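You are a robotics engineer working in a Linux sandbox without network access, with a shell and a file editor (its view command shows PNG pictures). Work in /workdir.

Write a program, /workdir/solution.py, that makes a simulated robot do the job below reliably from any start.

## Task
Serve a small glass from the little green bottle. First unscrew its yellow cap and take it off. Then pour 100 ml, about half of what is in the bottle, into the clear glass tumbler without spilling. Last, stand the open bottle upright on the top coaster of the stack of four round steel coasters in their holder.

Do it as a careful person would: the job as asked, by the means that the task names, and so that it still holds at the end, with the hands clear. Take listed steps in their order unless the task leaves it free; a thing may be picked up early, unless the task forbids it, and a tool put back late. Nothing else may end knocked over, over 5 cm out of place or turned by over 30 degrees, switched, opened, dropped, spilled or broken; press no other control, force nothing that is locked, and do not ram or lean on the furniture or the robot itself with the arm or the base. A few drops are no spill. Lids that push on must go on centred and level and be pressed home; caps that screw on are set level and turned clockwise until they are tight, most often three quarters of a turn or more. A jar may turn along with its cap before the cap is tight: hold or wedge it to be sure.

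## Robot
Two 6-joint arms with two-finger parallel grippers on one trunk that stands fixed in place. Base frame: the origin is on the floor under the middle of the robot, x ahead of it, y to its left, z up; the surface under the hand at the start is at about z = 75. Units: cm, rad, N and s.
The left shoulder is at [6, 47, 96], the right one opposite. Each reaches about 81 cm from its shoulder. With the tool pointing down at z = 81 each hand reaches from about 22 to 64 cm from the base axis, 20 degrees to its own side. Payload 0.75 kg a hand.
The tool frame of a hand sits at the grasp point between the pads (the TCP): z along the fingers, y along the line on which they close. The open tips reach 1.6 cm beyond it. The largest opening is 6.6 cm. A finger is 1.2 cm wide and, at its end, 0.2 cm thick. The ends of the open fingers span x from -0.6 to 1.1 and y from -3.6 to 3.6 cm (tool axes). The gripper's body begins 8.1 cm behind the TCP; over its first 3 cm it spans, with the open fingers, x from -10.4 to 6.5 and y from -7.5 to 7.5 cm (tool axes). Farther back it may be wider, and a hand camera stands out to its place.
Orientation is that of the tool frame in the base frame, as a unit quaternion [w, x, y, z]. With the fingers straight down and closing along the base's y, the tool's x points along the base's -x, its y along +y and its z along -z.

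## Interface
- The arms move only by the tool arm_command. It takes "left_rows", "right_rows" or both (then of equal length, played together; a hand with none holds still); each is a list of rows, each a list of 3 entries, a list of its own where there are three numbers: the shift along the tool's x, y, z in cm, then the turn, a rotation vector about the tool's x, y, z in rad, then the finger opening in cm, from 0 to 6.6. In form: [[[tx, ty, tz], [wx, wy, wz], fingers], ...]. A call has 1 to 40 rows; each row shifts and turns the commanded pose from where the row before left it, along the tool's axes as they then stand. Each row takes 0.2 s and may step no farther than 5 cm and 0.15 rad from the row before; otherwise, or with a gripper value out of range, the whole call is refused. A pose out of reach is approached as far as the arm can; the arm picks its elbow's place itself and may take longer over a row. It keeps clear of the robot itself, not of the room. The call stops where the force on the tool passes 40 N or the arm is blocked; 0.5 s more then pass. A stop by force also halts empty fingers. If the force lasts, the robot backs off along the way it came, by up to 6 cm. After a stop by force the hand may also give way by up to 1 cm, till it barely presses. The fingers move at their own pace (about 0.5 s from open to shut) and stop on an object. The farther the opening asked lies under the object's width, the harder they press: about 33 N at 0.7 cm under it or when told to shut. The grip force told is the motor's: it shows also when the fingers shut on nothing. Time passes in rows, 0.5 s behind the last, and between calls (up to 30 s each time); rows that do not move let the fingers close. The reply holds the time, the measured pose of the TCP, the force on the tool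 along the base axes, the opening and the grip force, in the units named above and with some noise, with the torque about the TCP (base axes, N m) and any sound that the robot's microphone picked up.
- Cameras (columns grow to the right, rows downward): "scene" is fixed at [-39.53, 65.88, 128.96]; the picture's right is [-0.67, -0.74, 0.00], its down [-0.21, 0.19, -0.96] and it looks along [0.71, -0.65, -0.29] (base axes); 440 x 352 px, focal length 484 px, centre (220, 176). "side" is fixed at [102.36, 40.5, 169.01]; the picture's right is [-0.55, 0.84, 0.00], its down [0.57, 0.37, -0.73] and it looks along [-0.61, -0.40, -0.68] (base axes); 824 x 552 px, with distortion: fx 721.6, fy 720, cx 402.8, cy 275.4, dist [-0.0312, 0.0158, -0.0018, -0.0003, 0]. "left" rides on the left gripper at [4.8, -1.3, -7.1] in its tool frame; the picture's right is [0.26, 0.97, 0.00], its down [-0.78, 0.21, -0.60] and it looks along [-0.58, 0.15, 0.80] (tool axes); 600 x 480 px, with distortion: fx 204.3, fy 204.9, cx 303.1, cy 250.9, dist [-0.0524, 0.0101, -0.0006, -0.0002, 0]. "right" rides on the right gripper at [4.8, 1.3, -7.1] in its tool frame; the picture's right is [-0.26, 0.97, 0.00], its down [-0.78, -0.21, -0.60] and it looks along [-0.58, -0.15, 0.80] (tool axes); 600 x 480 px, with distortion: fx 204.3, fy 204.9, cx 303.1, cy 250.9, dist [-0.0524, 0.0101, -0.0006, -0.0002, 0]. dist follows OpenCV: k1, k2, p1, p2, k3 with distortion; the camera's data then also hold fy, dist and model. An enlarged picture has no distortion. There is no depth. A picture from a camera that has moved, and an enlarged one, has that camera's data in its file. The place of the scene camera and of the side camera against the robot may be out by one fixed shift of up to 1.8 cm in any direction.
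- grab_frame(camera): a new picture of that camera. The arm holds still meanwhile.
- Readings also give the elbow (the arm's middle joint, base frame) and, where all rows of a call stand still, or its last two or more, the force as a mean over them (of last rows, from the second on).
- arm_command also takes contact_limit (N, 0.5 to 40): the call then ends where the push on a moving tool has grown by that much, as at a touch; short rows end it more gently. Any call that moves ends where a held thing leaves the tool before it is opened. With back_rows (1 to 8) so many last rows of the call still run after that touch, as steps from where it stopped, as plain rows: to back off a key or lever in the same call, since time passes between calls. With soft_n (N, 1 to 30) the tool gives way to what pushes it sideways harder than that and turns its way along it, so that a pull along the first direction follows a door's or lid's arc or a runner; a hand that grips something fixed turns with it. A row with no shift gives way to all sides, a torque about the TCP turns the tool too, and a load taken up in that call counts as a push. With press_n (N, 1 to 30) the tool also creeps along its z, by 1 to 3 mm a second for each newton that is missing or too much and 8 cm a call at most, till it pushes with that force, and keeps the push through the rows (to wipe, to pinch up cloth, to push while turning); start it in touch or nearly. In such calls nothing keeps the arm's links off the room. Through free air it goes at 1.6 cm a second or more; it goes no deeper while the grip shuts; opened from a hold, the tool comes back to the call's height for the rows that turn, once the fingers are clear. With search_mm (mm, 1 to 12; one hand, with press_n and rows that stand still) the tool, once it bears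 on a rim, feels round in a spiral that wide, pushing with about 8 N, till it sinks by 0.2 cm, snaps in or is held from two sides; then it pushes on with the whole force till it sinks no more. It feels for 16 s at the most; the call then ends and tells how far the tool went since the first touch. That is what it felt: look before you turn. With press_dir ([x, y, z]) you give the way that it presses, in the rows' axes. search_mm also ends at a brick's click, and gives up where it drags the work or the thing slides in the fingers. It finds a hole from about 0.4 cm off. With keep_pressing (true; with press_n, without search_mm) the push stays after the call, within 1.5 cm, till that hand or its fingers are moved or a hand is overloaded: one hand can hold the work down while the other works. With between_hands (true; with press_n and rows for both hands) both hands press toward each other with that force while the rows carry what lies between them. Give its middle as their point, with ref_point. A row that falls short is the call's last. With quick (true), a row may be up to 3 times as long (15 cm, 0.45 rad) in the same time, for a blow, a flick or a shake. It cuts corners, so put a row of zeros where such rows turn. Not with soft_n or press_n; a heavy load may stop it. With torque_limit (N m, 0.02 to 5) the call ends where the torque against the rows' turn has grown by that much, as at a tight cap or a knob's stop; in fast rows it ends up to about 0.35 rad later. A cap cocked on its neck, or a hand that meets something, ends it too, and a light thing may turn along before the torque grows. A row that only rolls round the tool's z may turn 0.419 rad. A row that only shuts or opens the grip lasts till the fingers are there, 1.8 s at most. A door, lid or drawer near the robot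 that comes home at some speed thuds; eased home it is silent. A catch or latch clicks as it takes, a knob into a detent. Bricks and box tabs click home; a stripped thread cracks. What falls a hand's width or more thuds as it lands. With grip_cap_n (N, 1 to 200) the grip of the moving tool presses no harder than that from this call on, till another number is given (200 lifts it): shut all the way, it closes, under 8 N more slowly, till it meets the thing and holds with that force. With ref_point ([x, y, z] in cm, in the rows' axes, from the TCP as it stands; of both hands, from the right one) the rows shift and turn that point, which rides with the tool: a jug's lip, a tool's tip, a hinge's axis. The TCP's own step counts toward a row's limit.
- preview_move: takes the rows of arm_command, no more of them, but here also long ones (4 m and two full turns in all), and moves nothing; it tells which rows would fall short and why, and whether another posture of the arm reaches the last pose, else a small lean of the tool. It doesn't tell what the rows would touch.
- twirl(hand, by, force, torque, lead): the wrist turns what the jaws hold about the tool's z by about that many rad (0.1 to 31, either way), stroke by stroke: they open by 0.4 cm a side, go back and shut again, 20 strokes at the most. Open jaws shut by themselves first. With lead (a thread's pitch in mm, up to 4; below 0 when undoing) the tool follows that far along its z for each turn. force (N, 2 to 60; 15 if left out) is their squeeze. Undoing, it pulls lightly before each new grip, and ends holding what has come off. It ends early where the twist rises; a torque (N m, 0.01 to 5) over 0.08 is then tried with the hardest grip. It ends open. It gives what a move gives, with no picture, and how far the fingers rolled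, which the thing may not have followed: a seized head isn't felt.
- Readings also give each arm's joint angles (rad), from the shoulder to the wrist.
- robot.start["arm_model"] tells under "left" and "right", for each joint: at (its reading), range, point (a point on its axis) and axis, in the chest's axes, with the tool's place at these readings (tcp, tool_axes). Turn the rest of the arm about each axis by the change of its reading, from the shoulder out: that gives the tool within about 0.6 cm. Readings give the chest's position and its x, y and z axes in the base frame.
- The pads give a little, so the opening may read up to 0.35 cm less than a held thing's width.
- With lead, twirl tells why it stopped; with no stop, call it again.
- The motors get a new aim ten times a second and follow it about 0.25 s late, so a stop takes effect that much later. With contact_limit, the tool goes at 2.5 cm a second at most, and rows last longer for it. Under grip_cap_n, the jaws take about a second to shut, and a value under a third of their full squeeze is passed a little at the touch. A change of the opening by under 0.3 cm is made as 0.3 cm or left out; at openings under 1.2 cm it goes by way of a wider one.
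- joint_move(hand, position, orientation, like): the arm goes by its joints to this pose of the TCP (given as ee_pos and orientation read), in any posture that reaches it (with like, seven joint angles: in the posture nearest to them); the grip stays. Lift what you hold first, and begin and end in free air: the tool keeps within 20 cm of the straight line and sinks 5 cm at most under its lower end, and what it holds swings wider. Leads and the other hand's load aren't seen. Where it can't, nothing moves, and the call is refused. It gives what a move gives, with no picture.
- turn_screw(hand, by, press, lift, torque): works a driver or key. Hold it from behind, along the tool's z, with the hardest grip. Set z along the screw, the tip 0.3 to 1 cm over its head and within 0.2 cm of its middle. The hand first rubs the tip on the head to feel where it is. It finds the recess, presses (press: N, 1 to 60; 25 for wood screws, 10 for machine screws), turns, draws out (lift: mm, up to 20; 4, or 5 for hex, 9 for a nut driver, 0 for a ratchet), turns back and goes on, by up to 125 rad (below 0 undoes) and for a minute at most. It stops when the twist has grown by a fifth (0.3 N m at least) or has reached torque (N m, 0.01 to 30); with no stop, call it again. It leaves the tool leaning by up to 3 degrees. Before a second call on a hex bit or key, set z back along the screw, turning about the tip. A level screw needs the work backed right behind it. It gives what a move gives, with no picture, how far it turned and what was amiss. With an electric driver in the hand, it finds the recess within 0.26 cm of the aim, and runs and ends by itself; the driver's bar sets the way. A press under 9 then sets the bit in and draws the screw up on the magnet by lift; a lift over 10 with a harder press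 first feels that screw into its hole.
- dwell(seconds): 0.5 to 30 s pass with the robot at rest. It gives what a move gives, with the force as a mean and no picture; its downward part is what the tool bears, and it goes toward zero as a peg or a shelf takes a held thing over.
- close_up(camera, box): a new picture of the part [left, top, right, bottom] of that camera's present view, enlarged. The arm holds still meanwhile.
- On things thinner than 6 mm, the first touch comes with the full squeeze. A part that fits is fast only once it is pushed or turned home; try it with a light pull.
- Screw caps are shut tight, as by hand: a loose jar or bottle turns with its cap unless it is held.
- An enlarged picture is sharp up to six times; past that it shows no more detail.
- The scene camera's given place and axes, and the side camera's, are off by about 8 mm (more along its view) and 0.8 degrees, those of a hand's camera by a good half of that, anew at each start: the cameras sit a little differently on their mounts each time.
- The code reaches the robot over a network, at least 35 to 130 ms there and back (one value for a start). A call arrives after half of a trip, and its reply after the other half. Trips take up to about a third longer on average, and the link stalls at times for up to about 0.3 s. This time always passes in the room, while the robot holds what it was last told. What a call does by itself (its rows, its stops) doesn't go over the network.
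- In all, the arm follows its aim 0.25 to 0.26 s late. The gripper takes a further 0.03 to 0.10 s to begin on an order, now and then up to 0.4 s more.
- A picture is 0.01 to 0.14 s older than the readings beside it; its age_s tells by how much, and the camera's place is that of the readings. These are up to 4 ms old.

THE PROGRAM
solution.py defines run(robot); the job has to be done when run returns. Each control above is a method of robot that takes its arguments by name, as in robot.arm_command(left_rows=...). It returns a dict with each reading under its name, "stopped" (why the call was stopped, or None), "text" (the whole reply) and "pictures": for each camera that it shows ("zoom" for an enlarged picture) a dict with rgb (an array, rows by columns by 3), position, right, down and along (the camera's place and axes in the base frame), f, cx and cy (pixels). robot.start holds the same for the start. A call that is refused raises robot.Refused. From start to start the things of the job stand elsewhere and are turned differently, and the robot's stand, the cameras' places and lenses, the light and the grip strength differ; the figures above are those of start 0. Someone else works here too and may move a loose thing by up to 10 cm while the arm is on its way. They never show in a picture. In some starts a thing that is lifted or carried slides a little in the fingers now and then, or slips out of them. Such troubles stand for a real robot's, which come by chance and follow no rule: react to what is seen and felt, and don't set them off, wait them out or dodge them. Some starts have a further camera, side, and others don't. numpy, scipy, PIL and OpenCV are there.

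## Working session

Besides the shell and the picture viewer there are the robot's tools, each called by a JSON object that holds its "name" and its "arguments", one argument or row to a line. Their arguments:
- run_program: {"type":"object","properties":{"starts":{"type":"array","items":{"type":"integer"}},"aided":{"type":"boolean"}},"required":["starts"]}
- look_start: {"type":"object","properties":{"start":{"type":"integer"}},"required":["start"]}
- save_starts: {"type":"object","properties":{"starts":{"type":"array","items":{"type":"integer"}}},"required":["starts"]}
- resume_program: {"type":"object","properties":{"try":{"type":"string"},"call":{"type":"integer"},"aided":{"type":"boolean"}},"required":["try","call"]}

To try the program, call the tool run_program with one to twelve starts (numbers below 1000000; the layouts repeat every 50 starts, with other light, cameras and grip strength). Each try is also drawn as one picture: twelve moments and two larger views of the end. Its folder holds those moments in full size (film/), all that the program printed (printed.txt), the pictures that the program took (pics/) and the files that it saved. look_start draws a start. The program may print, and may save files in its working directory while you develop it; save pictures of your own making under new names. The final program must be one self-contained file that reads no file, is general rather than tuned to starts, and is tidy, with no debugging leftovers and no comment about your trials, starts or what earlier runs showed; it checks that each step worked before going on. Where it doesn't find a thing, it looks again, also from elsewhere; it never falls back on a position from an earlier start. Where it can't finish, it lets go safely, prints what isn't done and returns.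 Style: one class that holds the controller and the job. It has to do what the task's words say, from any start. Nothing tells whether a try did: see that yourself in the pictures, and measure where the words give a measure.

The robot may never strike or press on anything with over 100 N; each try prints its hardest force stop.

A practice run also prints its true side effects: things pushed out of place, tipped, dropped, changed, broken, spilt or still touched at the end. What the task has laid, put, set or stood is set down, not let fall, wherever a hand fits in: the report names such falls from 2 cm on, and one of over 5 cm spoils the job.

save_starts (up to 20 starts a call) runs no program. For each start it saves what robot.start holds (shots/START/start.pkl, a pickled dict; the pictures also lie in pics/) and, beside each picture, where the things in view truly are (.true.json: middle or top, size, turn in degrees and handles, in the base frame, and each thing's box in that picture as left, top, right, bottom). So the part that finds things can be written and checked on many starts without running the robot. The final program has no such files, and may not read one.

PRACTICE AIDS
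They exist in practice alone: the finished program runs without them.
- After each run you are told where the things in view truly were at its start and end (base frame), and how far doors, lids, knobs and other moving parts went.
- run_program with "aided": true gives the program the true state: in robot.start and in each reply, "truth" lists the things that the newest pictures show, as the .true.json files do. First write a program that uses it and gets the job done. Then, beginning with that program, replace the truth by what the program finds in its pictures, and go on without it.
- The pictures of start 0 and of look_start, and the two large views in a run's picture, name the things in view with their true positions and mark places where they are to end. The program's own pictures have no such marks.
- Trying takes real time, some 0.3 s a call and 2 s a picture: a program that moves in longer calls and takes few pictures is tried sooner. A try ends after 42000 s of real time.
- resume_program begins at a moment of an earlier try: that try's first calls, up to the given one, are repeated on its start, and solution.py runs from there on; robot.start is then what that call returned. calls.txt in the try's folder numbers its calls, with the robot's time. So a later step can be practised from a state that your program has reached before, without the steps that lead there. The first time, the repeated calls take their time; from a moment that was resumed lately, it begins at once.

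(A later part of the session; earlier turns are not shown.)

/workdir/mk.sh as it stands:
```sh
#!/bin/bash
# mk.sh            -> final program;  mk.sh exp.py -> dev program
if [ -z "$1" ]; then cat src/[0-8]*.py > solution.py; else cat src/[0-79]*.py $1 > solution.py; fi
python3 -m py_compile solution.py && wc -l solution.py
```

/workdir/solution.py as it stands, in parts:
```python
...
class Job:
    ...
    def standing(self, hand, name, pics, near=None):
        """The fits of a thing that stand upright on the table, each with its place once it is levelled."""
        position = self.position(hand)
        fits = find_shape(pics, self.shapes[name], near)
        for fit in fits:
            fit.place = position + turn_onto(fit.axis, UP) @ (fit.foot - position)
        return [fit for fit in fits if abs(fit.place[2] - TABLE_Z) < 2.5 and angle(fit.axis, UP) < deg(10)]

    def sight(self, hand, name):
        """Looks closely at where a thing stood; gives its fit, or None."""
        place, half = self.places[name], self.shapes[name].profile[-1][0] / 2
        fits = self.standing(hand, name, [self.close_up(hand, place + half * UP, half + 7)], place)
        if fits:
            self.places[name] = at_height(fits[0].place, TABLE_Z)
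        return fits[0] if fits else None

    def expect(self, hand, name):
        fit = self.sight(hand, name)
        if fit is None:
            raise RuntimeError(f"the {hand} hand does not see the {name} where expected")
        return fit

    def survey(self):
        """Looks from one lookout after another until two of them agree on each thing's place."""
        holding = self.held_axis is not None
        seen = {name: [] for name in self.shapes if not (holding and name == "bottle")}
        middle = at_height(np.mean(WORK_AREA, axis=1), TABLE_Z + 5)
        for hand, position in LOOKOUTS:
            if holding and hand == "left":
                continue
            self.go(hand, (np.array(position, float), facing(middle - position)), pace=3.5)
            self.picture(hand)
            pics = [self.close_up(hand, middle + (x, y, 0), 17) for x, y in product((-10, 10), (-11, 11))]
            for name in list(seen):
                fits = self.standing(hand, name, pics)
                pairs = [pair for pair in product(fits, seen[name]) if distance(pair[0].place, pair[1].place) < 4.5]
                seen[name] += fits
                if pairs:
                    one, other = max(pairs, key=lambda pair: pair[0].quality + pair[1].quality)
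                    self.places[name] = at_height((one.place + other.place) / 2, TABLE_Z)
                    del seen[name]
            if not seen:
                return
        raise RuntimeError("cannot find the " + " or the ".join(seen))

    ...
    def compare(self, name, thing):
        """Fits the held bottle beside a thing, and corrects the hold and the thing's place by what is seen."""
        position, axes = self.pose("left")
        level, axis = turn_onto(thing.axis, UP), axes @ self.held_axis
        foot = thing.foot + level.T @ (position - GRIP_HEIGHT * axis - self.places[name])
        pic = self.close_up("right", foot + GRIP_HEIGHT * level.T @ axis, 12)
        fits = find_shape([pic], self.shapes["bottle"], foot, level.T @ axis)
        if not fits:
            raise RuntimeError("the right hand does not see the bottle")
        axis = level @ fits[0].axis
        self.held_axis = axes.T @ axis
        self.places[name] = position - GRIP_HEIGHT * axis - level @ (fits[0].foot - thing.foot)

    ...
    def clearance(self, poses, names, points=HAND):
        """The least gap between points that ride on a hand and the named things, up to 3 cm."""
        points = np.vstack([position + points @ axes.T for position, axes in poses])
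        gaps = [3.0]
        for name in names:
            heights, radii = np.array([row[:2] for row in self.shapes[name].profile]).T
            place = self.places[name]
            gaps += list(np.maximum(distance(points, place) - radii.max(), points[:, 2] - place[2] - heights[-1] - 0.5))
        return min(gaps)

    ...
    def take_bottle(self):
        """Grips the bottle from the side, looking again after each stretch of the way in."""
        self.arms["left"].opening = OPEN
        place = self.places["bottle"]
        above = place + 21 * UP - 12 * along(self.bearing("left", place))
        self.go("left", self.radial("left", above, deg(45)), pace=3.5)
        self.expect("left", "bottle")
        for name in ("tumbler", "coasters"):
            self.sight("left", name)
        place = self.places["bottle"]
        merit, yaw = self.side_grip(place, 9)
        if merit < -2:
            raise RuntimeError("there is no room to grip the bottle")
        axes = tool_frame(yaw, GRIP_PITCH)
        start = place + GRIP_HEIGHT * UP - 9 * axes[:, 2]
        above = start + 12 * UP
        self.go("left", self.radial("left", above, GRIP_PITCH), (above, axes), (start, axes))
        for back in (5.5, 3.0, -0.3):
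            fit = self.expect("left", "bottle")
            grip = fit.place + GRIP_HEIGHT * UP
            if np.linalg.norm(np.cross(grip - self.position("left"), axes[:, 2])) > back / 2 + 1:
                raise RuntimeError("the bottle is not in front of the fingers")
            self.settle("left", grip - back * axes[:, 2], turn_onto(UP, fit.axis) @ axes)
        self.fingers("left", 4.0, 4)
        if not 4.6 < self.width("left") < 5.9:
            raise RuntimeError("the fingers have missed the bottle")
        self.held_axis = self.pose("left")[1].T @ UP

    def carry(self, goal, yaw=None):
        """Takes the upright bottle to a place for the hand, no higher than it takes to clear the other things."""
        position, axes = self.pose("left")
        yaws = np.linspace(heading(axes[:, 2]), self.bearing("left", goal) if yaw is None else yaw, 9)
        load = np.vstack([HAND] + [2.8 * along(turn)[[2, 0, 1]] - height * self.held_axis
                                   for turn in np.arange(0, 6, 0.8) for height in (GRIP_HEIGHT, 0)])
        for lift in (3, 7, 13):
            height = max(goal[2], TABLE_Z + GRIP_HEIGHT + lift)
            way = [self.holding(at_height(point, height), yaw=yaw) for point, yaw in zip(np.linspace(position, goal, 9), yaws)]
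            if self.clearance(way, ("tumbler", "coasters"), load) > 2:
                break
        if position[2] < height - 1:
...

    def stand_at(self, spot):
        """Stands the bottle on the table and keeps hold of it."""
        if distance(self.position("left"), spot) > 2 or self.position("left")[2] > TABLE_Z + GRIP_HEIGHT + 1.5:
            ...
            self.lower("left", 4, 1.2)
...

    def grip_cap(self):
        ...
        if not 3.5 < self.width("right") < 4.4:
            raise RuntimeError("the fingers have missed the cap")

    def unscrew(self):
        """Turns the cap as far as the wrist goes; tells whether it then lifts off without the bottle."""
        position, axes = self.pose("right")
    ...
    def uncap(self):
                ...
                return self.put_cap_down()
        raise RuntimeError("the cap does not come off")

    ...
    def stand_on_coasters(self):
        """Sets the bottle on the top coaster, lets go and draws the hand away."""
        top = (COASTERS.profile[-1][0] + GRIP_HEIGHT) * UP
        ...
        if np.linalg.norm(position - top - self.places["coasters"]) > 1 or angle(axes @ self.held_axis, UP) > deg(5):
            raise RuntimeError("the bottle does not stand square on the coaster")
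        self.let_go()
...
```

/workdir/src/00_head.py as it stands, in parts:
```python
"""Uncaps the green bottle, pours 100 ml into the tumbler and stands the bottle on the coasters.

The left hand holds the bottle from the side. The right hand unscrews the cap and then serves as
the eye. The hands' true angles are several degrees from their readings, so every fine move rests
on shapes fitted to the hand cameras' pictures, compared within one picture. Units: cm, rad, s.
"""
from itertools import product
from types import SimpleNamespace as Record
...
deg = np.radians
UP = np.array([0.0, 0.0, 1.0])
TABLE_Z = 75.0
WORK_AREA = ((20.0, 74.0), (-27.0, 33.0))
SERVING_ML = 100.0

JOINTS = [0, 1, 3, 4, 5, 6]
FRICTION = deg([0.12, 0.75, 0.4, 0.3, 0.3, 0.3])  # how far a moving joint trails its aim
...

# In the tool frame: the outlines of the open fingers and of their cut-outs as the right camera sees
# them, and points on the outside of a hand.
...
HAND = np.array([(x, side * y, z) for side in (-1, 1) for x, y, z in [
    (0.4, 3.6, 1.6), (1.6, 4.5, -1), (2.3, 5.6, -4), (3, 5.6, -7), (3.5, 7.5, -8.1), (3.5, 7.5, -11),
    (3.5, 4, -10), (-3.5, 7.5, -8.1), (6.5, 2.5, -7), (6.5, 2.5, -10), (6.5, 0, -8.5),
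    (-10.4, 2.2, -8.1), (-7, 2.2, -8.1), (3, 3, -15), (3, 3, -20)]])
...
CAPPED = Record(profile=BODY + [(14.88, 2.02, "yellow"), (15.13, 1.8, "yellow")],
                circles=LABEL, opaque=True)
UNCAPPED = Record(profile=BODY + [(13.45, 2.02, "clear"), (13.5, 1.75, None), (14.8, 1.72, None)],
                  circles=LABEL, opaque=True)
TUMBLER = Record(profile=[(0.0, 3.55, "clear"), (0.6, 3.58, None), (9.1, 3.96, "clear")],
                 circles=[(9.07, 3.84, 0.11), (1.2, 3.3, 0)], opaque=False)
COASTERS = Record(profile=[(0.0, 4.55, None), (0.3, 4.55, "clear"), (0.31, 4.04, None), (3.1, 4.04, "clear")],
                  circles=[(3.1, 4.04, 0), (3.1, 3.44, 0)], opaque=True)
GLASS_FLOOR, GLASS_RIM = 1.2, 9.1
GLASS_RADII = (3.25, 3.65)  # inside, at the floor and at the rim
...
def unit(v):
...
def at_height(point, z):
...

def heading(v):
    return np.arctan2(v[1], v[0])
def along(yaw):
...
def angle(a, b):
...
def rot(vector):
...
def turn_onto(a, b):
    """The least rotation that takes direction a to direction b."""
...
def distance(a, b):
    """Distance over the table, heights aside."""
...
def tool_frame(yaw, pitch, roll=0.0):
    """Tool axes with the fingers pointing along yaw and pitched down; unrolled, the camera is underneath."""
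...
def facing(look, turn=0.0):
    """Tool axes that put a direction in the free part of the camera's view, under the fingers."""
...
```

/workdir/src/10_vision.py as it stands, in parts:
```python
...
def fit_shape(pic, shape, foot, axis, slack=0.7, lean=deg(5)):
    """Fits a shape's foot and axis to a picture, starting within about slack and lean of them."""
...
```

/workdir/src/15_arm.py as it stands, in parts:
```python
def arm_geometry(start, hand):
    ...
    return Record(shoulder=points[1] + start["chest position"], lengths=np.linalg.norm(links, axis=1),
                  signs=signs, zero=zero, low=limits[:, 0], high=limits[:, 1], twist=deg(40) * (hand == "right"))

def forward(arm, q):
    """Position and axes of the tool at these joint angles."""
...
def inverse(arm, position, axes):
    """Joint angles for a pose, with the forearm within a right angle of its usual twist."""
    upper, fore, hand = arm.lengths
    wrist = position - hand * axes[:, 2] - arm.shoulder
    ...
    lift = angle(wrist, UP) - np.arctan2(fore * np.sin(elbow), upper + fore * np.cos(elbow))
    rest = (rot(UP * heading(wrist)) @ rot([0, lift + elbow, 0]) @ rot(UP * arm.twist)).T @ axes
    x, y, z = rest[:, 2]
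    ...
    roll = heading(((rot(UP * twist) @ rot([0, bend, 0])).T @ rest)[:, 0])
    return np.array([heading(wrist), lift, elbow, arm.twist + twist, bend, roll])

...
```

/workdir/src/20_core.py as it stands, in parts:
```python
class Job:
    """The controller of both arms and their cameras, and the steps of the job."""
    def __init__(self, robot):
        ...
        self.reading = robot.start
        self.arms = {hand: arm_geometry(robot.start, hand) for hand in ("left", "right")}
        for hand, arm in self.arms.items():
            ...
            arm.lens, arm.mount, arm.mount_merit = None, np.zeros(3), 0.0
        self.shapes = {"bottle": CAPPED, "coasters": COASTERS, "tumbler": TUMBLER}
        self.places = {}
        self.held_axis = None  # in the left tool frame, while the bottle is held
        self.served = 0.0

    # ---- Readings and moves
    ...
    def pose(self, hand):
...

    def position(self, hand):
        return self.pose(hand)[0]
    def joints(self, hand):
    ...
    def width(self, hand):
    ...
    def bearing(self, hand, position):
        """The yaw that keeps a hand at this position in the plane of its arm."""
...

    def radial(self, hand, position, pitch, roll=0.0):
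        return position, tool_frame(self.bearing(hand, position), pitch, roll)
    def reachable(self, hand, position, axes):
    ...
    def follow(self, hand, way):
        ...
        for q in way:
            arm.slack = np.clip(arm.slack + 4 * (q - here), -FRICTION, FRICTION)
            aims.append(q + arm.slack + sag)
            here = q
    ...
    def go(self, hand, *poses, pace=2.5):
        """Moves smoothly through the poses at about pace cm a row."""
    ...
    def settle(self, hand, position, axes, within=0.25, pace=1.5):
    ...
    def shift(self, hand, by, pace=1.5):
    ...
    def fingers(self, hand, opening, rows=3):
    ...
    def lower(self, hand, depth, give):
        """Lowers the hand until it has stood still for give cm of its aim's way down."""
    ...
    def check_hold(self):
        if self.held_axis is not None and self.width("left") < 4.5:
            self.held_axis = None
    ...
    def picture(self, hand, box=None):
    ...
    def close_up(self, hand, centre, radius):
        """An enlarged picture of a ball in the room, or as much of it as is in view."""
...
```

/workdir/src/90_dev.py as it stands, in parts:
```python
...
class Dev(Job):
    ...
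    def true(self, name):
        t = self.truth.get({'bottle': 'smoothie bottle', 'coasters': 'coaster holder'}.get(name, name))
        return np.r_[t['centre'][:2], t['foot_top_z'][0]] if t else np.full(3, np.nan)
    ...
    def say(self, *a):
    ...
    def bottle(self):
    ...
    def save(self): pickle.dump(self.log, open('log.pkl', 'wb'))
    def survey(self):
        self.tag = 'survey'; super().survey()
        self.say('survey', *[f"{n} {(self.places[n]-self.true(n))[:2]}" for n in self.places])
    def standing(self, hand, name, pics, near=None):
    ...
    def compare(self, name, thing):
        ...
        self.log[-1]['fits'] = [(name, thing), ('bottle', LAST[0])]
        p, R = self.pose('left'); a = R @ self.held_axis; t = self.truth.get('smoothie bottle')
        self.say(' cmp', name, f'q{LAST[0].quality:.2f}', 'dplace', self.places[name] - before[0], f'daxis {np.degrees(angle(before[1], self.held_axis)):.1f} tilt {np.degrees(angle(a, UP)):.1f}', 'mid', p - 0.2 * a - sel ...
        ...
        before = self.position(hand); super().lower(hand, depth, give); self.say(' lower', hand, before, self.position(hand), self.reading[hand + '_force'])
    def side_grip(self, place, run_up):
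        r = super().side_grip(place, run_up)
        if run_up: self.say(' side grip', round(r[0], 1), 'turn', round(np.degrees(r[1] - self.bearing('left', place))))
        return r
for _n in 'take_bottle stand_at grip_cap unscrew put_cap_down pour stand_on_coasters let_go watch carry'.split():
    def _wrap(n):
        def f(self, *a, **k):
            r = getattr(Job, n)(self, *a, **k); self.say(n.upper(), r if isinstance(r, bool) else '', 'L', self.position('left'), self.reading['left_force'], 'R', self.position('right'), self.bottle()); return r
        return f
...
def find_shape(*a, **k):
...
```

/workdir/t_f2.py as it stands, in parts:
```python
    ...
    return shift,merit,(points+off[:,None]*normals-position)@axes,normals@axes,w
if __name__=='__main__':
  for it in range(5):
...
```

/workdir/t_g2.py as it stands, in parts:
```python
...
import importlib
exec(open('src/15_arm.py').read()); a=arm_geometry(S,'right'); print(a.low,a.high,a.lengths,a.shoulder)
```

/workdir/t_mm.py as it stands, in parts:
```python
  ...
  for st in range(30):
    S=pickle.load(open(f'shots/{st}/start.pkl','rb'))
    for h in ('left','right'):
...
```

```bash
cd /workdir && cp -r src src_ctx4 && python - <<'EOF'
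import re
p='src/00_head.py'; s=open(p).read()
a=s.index('"""Uncaps'); b=s.index('from itertools')
s='''"""Uncaps the green bottle, pours 100 ml into the tumbler and stands the bottle on the coasters.

One hand, the holder, grips the bottle from the side. The other, the helper, unscrews the cap and
then serves as the eye. The hands' true angles are several degrees from their readings, so every
fine move rests on shapes fitted to the hand cameras' pictures. Units: cm, rad, s, ml.
"""
'''+s[b:]
a=s.index('JOINTS ='); b=s.index('# In the tool frame')
s=s[:a]+'''SIDE = {"left": 1, "right": -1}
OTHER = {"left": "right", "right": "left"}
JOINTS = [0, 1, 3, 4, 5, 6]
FRICTION = deg([0.12, 0.85, 0.4, 0.3, 0.3, 0.3])  # how far a moving joint trails its aim, 50 cm out
OPEN = 6.6
GRIP_HEIGHT, GRIP_PITCH = 7.6, deg(12)  # of the holder on the bottle
CAP_HEIGHT, CAP_ROLL = 15.3, 2.85  # of the helper on the cap
TOP_DOWN_REACH = 53.0
LIFT_REACH = 66.0  # farther out, the shoulder can lower the bottle but not raise it
ELBOW_ROOM = {"bottle": 12, "tumbler": 12, "coasters": 10, "cap": 7}

# For the left hand; the right one's are mirrored.
LOOKOUTS = [(28, 19, 108), (45, 26, 109), (36, 15, 112), (55, 24, 110)]
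ASIDE = (31, 8, 88)
WATCH_FROM = {"tumbler": (25, [98, 110, 122, 88]), "coasters": (33, [115, 130, 100, 85])}  # elevation, azimuths
LEAST_QUALITY = 0.38

'''+s[b:]
s=s.replace('''GLASS_FLOOR, GLASS_RIM =''','''CAP = Record(profile=[(0.0, 2.05, "yellow"), (1.5, 2.05, "yellow")])
GLASS_FLOOR, GLASS_RIM =''')
s=s.replace('''def heading(v):''','''def mirrored(hand, point):
    return np.multiply(point, [1.0, SIDE[hand], 1.0])


def heading(v):''')
open(p,'w').write(s)

p='src/15_arm.py'; s=open(p).read()
s=s.replace('twist=deg(40) * (hand == "right"))','twist=-deg(40) * SIDE[hand])')
s=s.replace('''    """Joint angles for a pose, with the forearm within a right angle of its usual twist."""
''','''    """Joint angles for a pose; a hand that points down has its forearm twisted for looking inward."""
''')
s=s.replace('''    rest = (rot(UP * heading(wrist)) @ rot([0, lift + elbow, 0]) @ rot(UP * arm.twist)).T @ axes''','''    usual = np.interp(-axes[2, 2], (0.3, 0.42), (0, arm.twist))
    rest = (rot(UP * heading(wrist)) @ rot([0, lift + elbow, 0]) @ rot(UP * usual)).T @ axes''')
s=s.replace('elbow, arm.twist + twist, bend','elbow, usual + twist, bend')
open(p,'w').write(s)

p='src/20_core.py'; s=open(p).read()
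s=s.replace('''        self.held_axis = None  # in the left tool frame, while the bottle is held
        self.served = 0.0
''','''        self.holder, self.helper = "left", "right"
        self.held_axis = None  # in the holder's tool frame, while the bottle is held
        self.served = 0.0
''')
s=s.replace('for hand in ("left", "right")}','for hand in SIDE}')
s=s.replace('{"bottle": CAPPED, "coasters": COASTERS, "tumbler": TUMBLER}','{"bottle": CAPPED, "coasters": COASTERS, "tumbler": TUMBLER, "cap": CAP}')
s=s.replace('''    def radial(self''','''    def span(self, hand, position):
        return distance(position, self.arms[hand].shoulder)

    def radial(self''')
s=s.replace('''            arm.slack = np.clip(arm.slack + 4 * (q - here), -FRICTION, FRICTION)
''','''            friction = FRICTION * [1, self.span(hand, forward(arm, q)[0]) / 50, 1, 1, 1, 1]
            arm.slack = np.clip(arm.slack + 4 * (q - here), -friction, friction)
''')
s=s.replace('self.width("left") < 4.5','self.width(self.holder) < 4.5')
open(p,'w').write(s)
EOF
cat > src/30_job.py <<'EOF'
    def standing(self, hand, name, pics, near=None):
        """The fits of a thing that stand upright on the table, each with its place once it is levelled."""
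        position = self.position(hand)
        fits = find_shape(pics, self.shapes[name], near)
        for fit in fits:
            fit.place = position + turn_onto(fit.axis, UP) @ (fit.foot - position)
        return [fit for fit in fits if abs(fit.place[2] - TABLE_Z) < 2.5 and angle(fit.axis, UP) < deg(10)]

    def sight(self, hand, name):
        """Looks closely at where a thing stood; gives its fit, or None."""
        place, half = self.places[name], self.shapes[name].profile[-1][0] / 2
        fits = self.standing(hand, name, [self.close_up(hand, place + half * UP, half + 7)], place)
        if fits:
            self.places[name] = at_height(fits[0].place, TABLE_Z)
        return fits[0] if fits else None

    def expect(self, hand, name):
        fit = self.sight(hand, name)
        if fit is None:
            raise RuntimeError(f"the {hand} hand does not see the {name} where expected")
        return fit

    def look_out(self, hand, lookout=LOOKOUTS[0]):
        position = mirrored(hand, lookout)
        self.go(hand, (position, facing(WORK_MIDDLE - position)), pace=3.5)

    def survey(self):
        """Looks from one lookout after another until two of them agree on each thing's place."""
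        holding = self.held_axis is not None
        seen = {name: [] for name in ["tumbler", "coasters"] + ["bottle"] * (not holding)}
        for lookout, hand in product(LOOKOUTS, [self.helper] if holding else SIDE):
            self.look_out(hand, lookout)
            self.picture(hand)
            pics = [self.close_up(hand, WORK_MIDDLE + (x, y, 0), 17) for x, y in product((-10, 10), (-11, 11))]
            for name in list(seen):
                fits = self.standing(hand, name, pics)
                pairs = [pair for pair in product(fits, seen[name]) if distance(pair[0].place, pair[1].place) < 4.5]
                seen[name] += fits
                if pairs:
                    one, other = max(pairs, key=lambda pair: pair[0].quality + pair[1].quality)
                    self.places[name] = at_height((one.place + other.place) / 2, TABLE_Z)
                    del seen[name]
            if not seen:
                return
        raise RuntimeError("cannot find the " + " or the ".join(seen))

    def watch(self, name):
        """Brings the helper's camera to a place from which it sees a thing well; gives the thing's fit."""
        hand, (elevation, azimuths) = self.helper, WATCH_FROM[name]
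        self.arms[hand].opening = OPEN
        for azimuth in azimuths:
            back = mirrored(hand, along(deg(azimuth))) * np.cos(deg(elevation)) + UP * np.sin(deg(elevation))
            axes = facing(-back, -SIDE[hand] * deg(13))
            position = self.places[name] + 7 * UP + 31 * back - axes @ self.arms[hand].lens["position"]
            if self.reachable(hand, position, axes) and self.reachable(hand, position + 6 * UP, axes):
                self.go(hand, (position + 6 * UP, axes), (position, axes), pace=3.5)
                fit = self.sight(hand, name)
                if fit:
                    return fit
        raise RuntimeError(f"the {hand} hand does not see the {name} where expected")

    def compare(self, name, thing):
        """Fits the held bottle beside a thing, and corrects the hold and the thing's place by what is seen."""
        position, axes = self.pose(self.holder)
        level, axis = turn_onto(thing.axis, UP), axes @ self.held_axis
        foot = thing.foot + level.T @ (position - GRIP_HEIGHT * axis - self.places[name])
        pic = self.close_up(self.helper, foot + GRIP_HEIGHT * level.T @ axis, 12)
        fits = find_shape([pic], self.shapes["bottle"], foot, level.T @ axis)
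        if not fits:
            raise RuntimeError(f"the {self.helper} hand does not see the bottle")
        axis = level @ fits[0].axis
        self.held_axis = axes.T @ axis
        self.places[name] = position - GRIP_HEIGHT * axis - level @ (fits[0].foot - thing.foot)

    def refit(self, name, fit):
        """Fits a thing anew where the helper has just seen it."""
        pic = self.close_up(self.helper, fit.foot + 4 * fit.axis, 9)
        fit = fit_shape(pic, self.shapes[name], fit.foot, fit.axis, 0.3, deg(1.5))
        if fit.quality < 0.7 * LEAST_QUALITY:
            raise RuntimeError(f"the {self.helper} hand has lost sight of the {name}")
        return fit

    # ---- Planning

    def clearance(self, poses, names=("tumbler", "coasters", "cap"), points=HAND):
        """The least gap between points that ride on a hand and the named things, up to 3 cm."""
        points = np.vstack([position + points @ axes.T for position, axes in poses])
        gaps = [3.0]
        for name in set(names) & set(self.places):
            heights, radii = np.array([row[:2] for row in self.shapes[name].profile]).T
            over = points[:, 2] - TABLE_Z - heights[-1] - 0.5
            gaps += list(np.maximum(distance(points, self.places[name]) - radii.max(), over))
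        return min(gaps)

    def side_grip(self, hand, place, run_up):
        """The merit and yaw of a hand's best way to hold the bottle at a place."""
        grip, options = place + GRIP_HEIGHT * UP, [(-np.inf, 0.0)]
        for turn in deg(np.arange(-50, 51, 5)):
            yaw = self.bearing(hand, place) + turn
            axes = tool_frame(yaw, GRIP_PITCH)
            poses = [(grip - back * axes[:, 2], axes) for back in np.linspace(0, run_up, 4)]
            if all(self.reachable(hand, *pose) for pose in poses):
                options.append((self.clearance(poses) - 2 * abs(turn), yaw))
        return max(options)

    def hands_for(self, name, reach):
        """The hands that have a thing within this reach, or else the nearer one."""
        spans = {hand: self.span(hand, self.places[name]) for hand in SIDE}
        return [hand for hand in SIDE if spans[hand] <= max(reach, min(spans.values()))]

    def free_spot(self, helper_reach, merit, avoid=("tumbler", "coasters", "cap")):
        """A free place on the table that both hands reach, close to the things that stand on it."""
        centre = (self.places["tumbler"] + self.places["coasters"]) / 2
        spots = [at_height(centre + (x, y, 0), TABLE_Z) for x, y in product(np.arange(-27, 27, 1.5), repeat=2)]
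        spots = [spot for spot in spots
                 if self.span(self.helper, spot) < helper_reach and self.span(self.holder, spot) < LIFT_REACH - 2
                 and all(distance(spot, self.places[name]) > ELBOW_ROOM[name] for name in set(avoid) & set(self.places))]
        if not spots:
            raise RuntimeError("there is no free place on the table")
        spots.sort(key=lambda spot: distance(spot, centre))
        return max(spots[:15], key=lambda spot: merit(spot) - 0.3 * distance(spot, centre))

    def holding(self, position, tilt=0.0, yaw=None, lean=0.0):
        """The holder's pose that has the bottle upright, or tipped to the hand's outer side, or leaning back."""
        yaw = self.bearing(self.holder, position) if yaw is None else yaw
        roll = -heading(-self.held_axis) - SIDE[self.holder] * tilt
        return position, tool_frame(yaw, np.arcsin(-self.held_axis[2]) - lean, roll)

    def sparing(self, position, tilt=0.0):
        """As holding, but leaning back so far that the shoulder need not raise the bottle."""
        leans = deg(np.linspace(0, 25, 11))
        lifts = [inverse(self.arms[self.holder], *self.holding(position, tilt, lean=lean))[1] for lean in leans]
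        return self.holding(position, tilt, lean=np.interp(self.joints(self.holder)[1], lifts, leans))

    def pouring(self, tilt, height=3.8):
        """The holder's pose beside the tumbler's rim; from 45 degrees of tilt on, the lip is over its middle."""
        hand, rim = self.holder, self.places["tumbler"] + GLASS_RIM * UP
        beside = SIDE[hand] * np.interp(tilt, (0, deg(45)), (11.5, 7.5))
        yaw = self.bearing(hand, rim) - np.arcsin(beside / self.span(hand, rim))
        position = rim + height * UP - beside * along(yaw + np.pi / 2) + 1.0 * along(yaw)
        return (self.sparing if self.span(hand, position) > LIFT_REACH else self.holding)(position, tilt)

    # ---- Handling the bottle

    def take_bottle(self, hand):
        """Grips the bottle from the side, looking again after each stretch of the way in."""
        self.holder, self.helper = hand, OTHER[hand]
        self.arms[hand].opening = OPEN
        place = self.places["bottle"]
        self.go(hand, self.radial(hand, place + 21 * UP - 12 * along(self.bearing(hand, place)), deg(45)), pace=3.5)
        self.expect(hand, "bottle")
        self.sight(hand, "tumbler")
        place = self.places["bottle"]
        merit, yaw = self.side_grip(hand, place, 9)
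        if merit < -2:
            raise RuntimeError("there is no room to grip the bottle")
        axes = tool_frame(yaw, GRIP_PITCH)
        start = place + GRIP_HEIGHT * UP - 9 * axes[:, 2]
        above = start + 12 * UP
        self.go(hand, self.radial(hand, above, GRIP_PITCH), (above, axes), (start, axes))
        for back in (5.5, 3.0, -0.3):
            fit = self.expect(hand, "bottle")
            grip = fit.place + GRIP_HEIGHT * UP
            if np.linalg.norm(np.cross(grip - self.position(hand), axes[:, 2])) > back / 2 + 1:
                raise RuntimeError("the bottle is not in front of the fingers")
            self.settle(hand, grip - back * axes[:, 2], turn_onto(UP, fit.axis) @ axes)
        self.fingers(hand, 4.0, 4)
        if not 4.6 < self.width(hand) < 5.9:
            raise RuntimeError("the fingers have missed the bottle")
        self.held_axis = self.pose(hand)[1].T @ UP

    def pick_up(self, preferred):
        """Takes the bottle, if no hand has it, with a preferred hand if that can lift it and has room."""
        if self.held_axis is None:
            merits = {hand: self.side_grip(hand, self.places["bottle"], 9)[0] + 3 * (hand in preferred)
                      for hand in self.hands_for("bottle", LIFT_REACH)}
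            self.take_bottle(max(merits, key=merits.get))

    def hold_with(self, hands):
        """Gets the bottle into one of these hands, passing it over by way of the table if need be."""
        self.pick_up(hands)
        if self.holder not in hands:
            self.look_out(self.helper)
            self.stand_at(self.free_spot(LIFT_REACH - 2, lambda spot: min(
                self.side_grip(self.holder, spot, 3)[0], self.side_grip(self.helper, spot, 9)[0])))
            self.let_go(self.holder)
            self.take_bottle(self.helper)

    def carry(self, goal, yaw=None):
        """Takes the upright bottle to a place for the hand, no higher than it takes to clear the other things."""
        hand, position = self.holder, self.position(self.holder)
        excess = self.span(hand, position) - LIFT_REACH
        if excess > 0 and position[2] > TABLE_Z + GRIP_HEIGHT + 3:
            inward = along(self.bearing(hand, position))
            self.go(hand, *(self.sparing(position - back * inward) for back in np.linspace(0, excess + 1, 4)[1:]), pace=1.5)
        position, axes = self.pose(hand)
        yaws = np.linspace(heading(axes[:, 2]), self.bearing(hand, goal) if yaw is None else yaw, 9)
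        load = np.vstack([HAND] + [2.8 * along(turn)[[2, 0, 1]] - height * self.held_axis
                                   for turn in np.arange(0, 6, 0.8) for height in (GRIP_HEIGHT, 0)])
        for lift in (3, 5, 7.5, 13):
            height = max(goal[2], TABLE_Z + GRIP_HEIGHT + lift)
            way = [self.holding(at_height(point, height), yaw=yaw) for point, yaw in zip(np.linspace(position, goal, 9), yaws)]
            if self.clearance(way, points=load) > 1.8:
                break
        if position[2] < height - 1:
            self.settle(hand, *way[0], within=1.2, pace=2)
        self.go(hand, *way[1:], self.holding(goal, yaw=yaws[-1]), pace=2)

    def stand_at(self, spot):
        """Stands the bottle on the table and keeps hold of it."""
        self.carry(spot + (GRIP_HEIGHT + 2) * UP, self.side_grip(self.holder, spot, 3)[1])
        self.lower(self.holder, 4.5, 1.2)
        self.places["bottle"] = at_height(self.position(self.holder), TABLE_Z)

    def let_go(self, hand):
        """Opens a hand, draws it up clear of what it held and takes it back to its lookout."""
        if hand == self.holder:
            self.held_axis = None
        self.fingers(hand, OPEN)
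        position, axes = self.pose(hand)
        if position[2] < TABLE_Z + 24:
            self.shift(hand, 10 * unit(UP - 0.35 * axes[:, 2]))
        self.look_out(hand)

    # ---- The cap

    def grip_cap(self):
        """Lines the helper up with the bottle's axis from above and shuts it on the cap."""
        hand = self.helper
        self.arms[hand].opening = 5.6
        position, axes = self.radial(hand, self.places["bottle"] + (CAP_HEIGHT + 7) * UP, deg(86), CAP_ROLL)
        self.go(hand, (position, axes), pace=4)
        for height in (3.2, 0.0):
            fit = self.expect(hand, "bottle")
            axes = turn_onto(axes[:, 2], -fit.axis) @ axes
            self.settle(hand, fit.foot + (CAP_HEIGHT + height) * fit.axis, axes)
        self.fingers(hand, 2.8, 4)
        if not self.has_cap():
            raise RuntimeError("the fingers have missed the cap")

    def has_cap(self):
        return 3.6 < self.width(self.helper) < 4.4

    def unscrew(self):
        """Turns the cap as far as the wrist goes; tells whether it then lifts off without the bottle."""
        hand = self.helper
        position, axes = self.pose(hand)
        self.go(hand, (position - 0.3 * axes[:, 2], axes @ rot(-2 * CAP_ROLL * UP)), pace=4)
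        gap = self.position(hand)[2] - self.position(self.holder)[2]
        self.shift(hand, 3 * UP)
        if self.has_cap() and self.position(hand)[2] - self.position(self.holder)[2] > gap + 1.5:
            return True
        self.shift(hand, -2 * UP)
        self.fingers(hand, 5.2)
        self.shift(hand, 6 * UP)
        return False

    def uncap(self):
        self.pick_up(self.hands_for("tumbler", LIFT_REACH + 2))
        standing = self.position(self.holder)[2] < TABLE_Z + GRIP_HEIGHT + 1.5
        if not standing or self.span(self.helper, self.places["bottle"]) > TOP_DOWN_REACH:
            self.stand_at(self.free_spot(TOP_DOWN_REACH, lambda spot: self.side_grip(self.holder, spot, 3)[0]))
        for _ in range(4):
            self.grip_cap()
            if self.unscrew():
                self.shapes["bottle"] = UNCAPPED
                position, axes = self.pose(self.helper)
                inward = along(self.bearing(self.helper, position))
                return self.go(self.helper, (position + 5 * UP - 3 * inward, axes))
        raise RuntimeError("the cap does not come off")

    def put_cap_down(self):
        """Takes the bottle aside and lays the cap on the table."""
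        hand = self.helper
        if self.held_axis is not None:
            position = self.position(self.holder)
            self.carry(at_height(position - 15 * along(self.bearing(self.holder, position)), ASIDE[2]))
            self.places["bottle"] = self.position(self.holder)
        spot = self.free_spot(TOP_DOWN_REACH, lambda spot: 0, self.places)
        rolls = [self.radial(hand, spot + 2 * UP, np.pi / 2, roll) for roll in np.linspace(-2.4, 2.4, 13)]
        axes = max(rolls, key=lambda pose: self.clearance([pose], self.places))[1]
        self.go(hand, (spot + 22 * UP, axes), (spot + 12 * UP, axes), (spot + 3.5 * UP, axes), pace=3)
        self.lower(hand, 4, 0.6)
        self.places["cap"] = spot
        self.fingers(hand, 5.6)
        self.go(hand, (spot + 8 * UP, axes), (spot + 22 * UP, axes))

    # ---- Pouring and setting down

    def pour(self):
        """Tips the bottle over the tumbler by the level that the helper sees."""
        self.hold_with(self.hands_for("tumbler", LIFT_REACH + 2))
        glass = self.watch("tumbler")
        self.carry(self.pouring(0, 7.5)[0])
        for tilt, height in ((deg(30), 7.0), (deg(43), 5.0)):
            self.settle(self.holder, *self.pouring(tilt, height), within=0.5)
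            glass = self.refit("tumbler", glass)
            self.compare("tumbler", glass)
        self.stream(glass)
        self.go(self.holder, self.pouring(deg(25)), self.pouring(0))

    def stand_on_coasters(self):
        """Sets the bottle on the top coaster, lets go and draws the hand away."""
        self.hold_with(self.hands_for("coasters", 0))
        hand, top = self.holder, (COASTERS.profile[-1][0] + GRIP_HEIGHT) * UP
        yaw = self.bearing(hand, self.places["coasters"]) + SIDE[hand] * deg(15)
        self.carry(self.places["coasters"] + top + 7 * UP, yaw)
        stack = self.watch("coasters")
        for height in (3.0, 1.5, 0.8):
            self.compare("coasters", stack)
            self.settle(hand, *self.holding(self.places["coasters"] + top + height * UP, yaw=yaw))
        self.lower(hand, 3, 1.2)
        self.compare("coasters", stack)
        position, axes = self.pose(hand)
        if np.linalg.norm(position - top - self.places["coasters"]) > 1 or angle(axes @ self.held_axis, UP) > deg(5):
            raise RuntimeError("the bottle does not stand square on the coaster")
        self.let_go(hand)
EOF
sed -i 's/^SERVING_ML = 100.0/WORK_MIDDLE = np.append(np.mean(WORK_AREA, axis=1), TABLE_Z + 5)\nSERVING_ML = 100.0/' src/00_head.py
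python - <<'EOF'
p='/workdir/src/90_dev.py'; s=open(p).read()
s=s.replace("p, R = self.pose('left'); a","p, R = self.pose(self.holder); a")
s=s.replace("""    def side_grip(self, place, run_up):
        r = super().side_grip(place, run_up)
        if run_up: self.say(' side grip', round(r[0], 1), 'turn', round(np.degrees(r[1] - self.bearing('left', place))))
        return r
""","""    def free_spot(self, *a):
        r = super().free_spot(*a); self.say(' spot', r); return r
    def follow(self, hand, way):
        r = super().follow(hand, way); F = np.linalg.norm(self.reading[hand + '_force'])
        if F > 30: self.say(' force', hand, round(F), self.position(hand), self.joints(hand))
        return r
""")
s=s.replace("isinstance(r, bool) else '', 'L', self.position('left'), self.reading['left_force'], 'R', self.position('right'), self.bottle())","isinstance(r, bool) else '', self.holder[0].upper(), self.position(self.holder), self.joints(self.holder)[1:], 'helper', self.position(self.helper), self.bottle())")
s=s.replace("for n in self.places])","for n in self.places if n != 'cap'])")
s=s.replace("'take_bottle stand_at","'take_bottle stand_at uncap")
open(p,'w').write(s)
EOF
cat > exp2.py <<'EOF'
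class Dry(Dev):
    def stream(self, glass):
        for t in (60, 82):
            self.go(self.holder, self.pouring(deg(t))); self.compare('tumbler', glass); self.say('q', self.joints(self.holder), self.reading[self.holder+'_force'])
        self.go(self.holder, self.pouring(deg(60)), self.pouring(deg(42))); self.compare('tumbler', glass); self.picture(self.helper)
    def unscrew(self):
        self.picture(self.holder); position, axes = self.pose(self.helper)
        self.fingers(self.helper, 5.6); self.shift(self.helper, 3 * UP); return True
def run(robot):
    c=Dry(robot)
    try:
        for h in c.arms: c.picture(h); c.say(h,c.arms[h].mount,round(c.arms[h].mount_merit,2))
        c.survey(); c.uncap(); c.shapes['bottle']=CAPPED; c.arms[c.helper].opening=3.9; c.put_cap_down()
        c.pour(); c.stand_on_coasters(); c.picture(c.helper)
    except Exception: c.say(traceback.format_exc()); print('FAILED')
    finally: c.save()
EOF
./mk.sh exp2.py && python -c "import solution"
```

```text
942 solution.py
```

```bash
cd /workdir && cat > t_plan.py <<'EOF'
import glob, pickle, json, sys, traceback
exec(''.join(open(f).read() for f in sorted(glob.glob('src/[0-7]*.py'))))
np.set_printoptions(suppress=True,linewidth=200,precision=1)
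def truth(s):
    T={}
    for f in glob.glob(f'/workdir/shots/{s}/pics/*.true.json'):
        j=json.load(open(f)); j=j if isinstance(j,list) else j.get('things',j)
        for t in j: T[t['name']]=t
    return T
def body(arm,q):
    up=rot(UP*q[0])@rot([0,q[1],0]); fo=up@rot([0,q[2],0]); e=arm.shoulder+arm.lengths[0]*up[:,2]; w=e+arm.lengths[1]*fo[:,2]; p,R=forward(arm,q)
    return np.vstack([p+HAND@R.T]+[e+(w-e)*t+d for t in np.linspace(0,1,8) for d in 2.5*np.r_[np.eye(3),-np.eye(3)]])
class Mock(Job):
    def __init__(s,start,T,rng):
        s.q={}; s.w={'left':6.6,'right':6.6}; super().__init__(Record(start=start)); s.T=T; s.ev=[]; s.tag=''; s.min={}; s.rng=rng; s.rows=0
        for h,a in s.arms.items(): s.q[h]=Job.joints(s,h); a.lens={'position':np.array([4.8,-1.3*SIDE[h],-7.1])}
        s.real={n:np.r_[T[k]['centre'][:2],75] for n,k in (('bottle','smoothie bottle'),('tumbler','tumbler'),('coasters','coaster holder'))}
    def joints(s,h): return s.q[h] if h in s.q else Job.joints(s,h)
    def pose(s,h): return forward(s.arms[h],s.q[h])
    def width(s,h): return s.w[h]
    def low(s,k,v):
        if v<s.min.get(k,(99,))[0]: s.min[k]=(round(v,1),s.tag)
    def follow(s,h,way):
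        arm=s.arms[h]; s.rows+=len(way)+3
        for q in way:
            if s.held_axis is not None and h==s.holder and q[1]<s.q[h][1]-1e-3:
                tq=30.6*np.sin(q[1])*2.92+30*np.sin(q[1]+q[2])*2.065+23.7*np.hypot(*forward(arm,q)[1][:2,2]); s.low('torque',151.5-tq)
            s.q[h]=q; B=body(arm,q); O=body(s.arms[OTHER[h]],s.q[OTHER[h]])
            if s.tag not in('grip_cap','unscrew'): s.low('arms',np.linalg.norm(B[:,None]-O,axis=2).min())
            for n,r,top in (('tumbler',4,84.2),('coasters',4.5,78.6)): s.low(n,np.maximum(distance(B,s.real[n])-r,B[:,2]-top).min())
            if s.held_axis is None and s.tag not in ('take_bottle','let_go') : s.low('bottle',np.maximum(distance(B,s.real['bottle'])-2.8,B[:,2]-90).min())
            if 'marble paperweight' in s.T: s.low('paper',np.maximum(distance(B,s.T['marble paperweight']['centre'])-4,B[:,2]-82.2).min())
            box=np.array([27.2,s.real['coasters'][1]+23.5]); s.low('box',np.maximum(distance(B,np.r_[box,0])-8,B[:,2]-87.8).min()); s.low('tissue',np.maximum(distance(B,np.r_[box,0])-3,B[:,2]-93.5).min())
            s.low('slab',np.maximum(B[:,0]-15.5,B[:,2]-83.3).min()); s.low('table',(B[:,2]-75).min())
        return True
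    def fingers(s,h,o,rows=3): s.w[h]=o if o>4.5 else (5.05 if o>3.5 else 3.88)
    def lower(s,h,depth,give):
        p,R=s.pose(h); z=(76.7 if h==s.helper else 82.6+3.1*(distance(p,s.real['coasters'])<3)); s.go(h,(at_height(p,z),R))
        if h==s.holder: s.real['bottle']=at_height(p,75); s.ev.append(f"spot{p[:2]}")
        s.low('edge',45.7-distance(p,[60,s.real['coasters'][1]+10,0]))
    def picture(s,*a): pass
    def close_up(s,*a): pass
    def standing(s,h,name,pics,near=None):
        ax=rot(np.r_[s.rng.normal(size=2)*deg(2),0])@UP if s.tag in('grip_cap','take_bottle') else UP; p=s.real[name]+np.r_[s.rng.normal(size=2)*0.3,0]
        return [Record(foot=p,axis=ax,place=p,quality=0.6)]
    def compare(s,n,t): s.places[n]=s.real[n]+s.rng.normal(size=3)*0.3
    def refit(s,n,f): return f
    def stream(s,g):
        for t in (60,82,60,42): s.go(s.holder,s.pouring(deg(t)))
for _n in 'survey take_bottle stand_at grip_cap unscrew put_cap_down pour stand_on_coasters let_go watch carry'.split():
    def _w(n):
        def f(s,*a,**k):
            old=s.tag; s.tag=n
            if n=='take_bottle': s.ev.append(a[0])
            if n=='watch': s.ev.append(s.holder[0]+'-'+a[0][0])
            r=getattr(Job,n)(s,*a,**k); s.tag=old; return r
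        return f
    setattr(Mock,_n,_w(_n))
if __name__=='__main__':
  for st in range(30):
    c=Mock(pickle.load(open(f'shots/{st}/start.pkl','rb')),truth(st),np.random.default_rng(st))
    try: c.survey(); c.uncap(); c.put_cap_down(); c.pour(); c.stand_on_coasters(); err=''
    except RuntimeError as e: err=f'ERR {c.tag}: {e}'
    lim=dict(arms=6,torque=6,edge=4)
    print(st,f'{c.rows*0.2:.0f}s',*c.ev,{k:(float(v[0]),v[1]) for k,v in c.min.items() if v[0]<lim.get(k,1.5) and k!='table'},err)
EOF
python t_plan.py
```

```text
0 152s left spot[34.8 -2.6] spot[45.3  3.4] right r-t spot[45.2  3.5] left l-c spot[46.  13.8] {'arms': (1.9, 'carry'), 'tumbler': (1.1, 'pour'), 'torque': (5.9, 'carry')} 
1 118s right spot[39.1  6.3] r-t spot[46.8  1.9] left l-c spot[45.9 18.6] {'arms': (2.0, ''), 'tumbler': (1.4, 'pour')} 
2 91s left spot[37.5 -4.5] l-t l-c spot[46.7 19.1] {'arms': (3.4, 'carry'), 'tumbler': (1.4, 'pour')} 
3 110s right spot[38.9  6.3] r-t spot[44.7  2. ] left l-c spot[46.4 14. ] {'arms': (2.8, ''), 'coasters': (1.4, 'take_bottle')} ERR stand_on_coasters: the bottle does not stand square on the coaster
4 90s left l-t l-c spot[45.6 19.4] {'arms': (2.5, 'carry'), 'tumbler': (1.4, 'pour')} 
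5 89s left spot[38.8 -5.5] l-t l-c spot[46.4 19.2] {'arms': (1.9, 'carry')} 
6 123s right spot[37.7  6.8] r-t spot[37.9 -0.9] left l-c spot[45.7 13.9] {'arms': (2.4, ''), 'tumbler': (1.2, 'pour'), 'slab': (1.2, 'take_bottle')} 
7 85s left l-t l-c spot[46.  14.2] {'arms': (2.5, '')} 
8 115s right spot[38.8  6.2] r-t spot[46.4  1.9] left l-c spot[46.5 14.2] {'arms': (1.5, ''), 'coasters': (0.5, 'take_bottle')} ERR stand_on_coasters: the bottle does not stand square on the coaster
9 119s right spot[39.4  6.1] r-t spot[45.5  1.3] left l-c spot[46.1 13.6] {'arms': (2.8, ''), 'tumbler': (1.4, 'pour')} 
10 99s left spot[32.9 -2.2] l-t l-c spot[45.6 13.9] {'arms': (2.4, 'carry'), 'tumbler': (1.2, 'pour')} 
11 89s left spot[37.9 -5.5] l-t l-c spot[46.2 14.2] {'arms': (3.5, 'carry')} 
12 119s right spot[39.4  6.7] r-t spot[48.5  0.5] left l-c spot[46.2 13.7] {'arms': (2.9, ''), 'tumbler': (1.2, 'pour')} 
13 121s right spot[38.6  5.9] r-t spot[45.9  3. ] left l-c spot[46. 14.] {'arms': (1.2, ''), 'tumbler': (1.4, 'pour')} 
14 90s left spot[37.4 -4.4] l-t l-c spot[46.1 18.5] {'arms': (2.0, ''), 'tumbler': (1.3, 'pour')} 
15 96s left spot[37.6 -5. ] l-t l-c spot[46.3 18.6] {'arms': (2.4, 'let_go'), 'tumbler': (0.9, 'pour')} 
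16 103s left spot[36.4 -3.7] l-t l-c spot[45.9 18.9] {'arms': (2.7, ''), 'tumbler': (1.1, 'pour')} 
17 115s right r-t spot[35.7  1. ] left l-c spot[45.7 19. ] {'arms': (1.6, 'carry'), 'tumbler': (1.2, 'pour')} 
18 89s left spot[39.1 -5.8] l-t l-c spot[45.8 18.8] {'arms': (2.8, '')} 
19 120s right spot[38.4  6.4] r-t spot[45.9  1.9] left l-c spot[46.  13.6] {'arms': (2.0, ''), 'tumbler': (1.2, 'pour'), 'coasters': (0.7, 'take_bottle')} 
20 150s right spot[39.   6.5] r-t spot[48.1 -1. ] left l-c spot[46.  18.9] {'arms': (2.0, ''), 'tumbler': (0.8, 'pour'), 'slab': (1.1, 'take_bottle'), 'torque': (-8.9, 'carry')} 
21 86s left l-t l-c spot[45.8 13.9] {'arms': (2.4, 'carry')} 
22 122s right spot[38.6  5.5] r-t spot[40.6 -1.7] left l-c spot[46.1 14.1] {'arms': (1.9, ''), 'tumbler': (1.1, 'pour'), 'slab': (0.3, 'take_bottle')} 
23 116s right spot[39.2  5.7] r-t spot[46.9  1. ] left l-c spot[45.8 13.9] {'arms': (1.1, ''), 'tumbler': (1.4, 'pour'), 'coasters': (0.5, 'take_bottle'), 'slab': (0.9, 'take_bottle')} 
24 15s left {} ERR take_bottle: the bottle is not in front of the fingers
25 117s right spot[38.3  5.9] r-t spot[49.1 -0.1] left l-c spot[46.1 14.6] {'arms': (1.5, ''), 'tumbler': (1.1, 'pour')} 
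26 100s right spot[39.7  6.6] r-t spot[39.9 -1. ] left {'arms': (2.9, 'carry')} ERR take_bottle: the bottle is not in front of the fingers
27 84s left l-t l-c spot[46.  14.2] {'arms': (3.2, 'put_cap_down'), 'tumbler': (1.2, 'pour')} 
28 118s right spot[38.2  6. ] r-t spot[45.5  2.8] left l-c spot[45.7 14.1] {'arms': (1.9, ''), 'tumbler': (1.3, 'pour'), 'coasters': (0.8, 'carry')} 
29 90s left spot[35.4 -3. ] l-t l-c spot[46.5 19.3] {'arms': (1.1, '')} 
```

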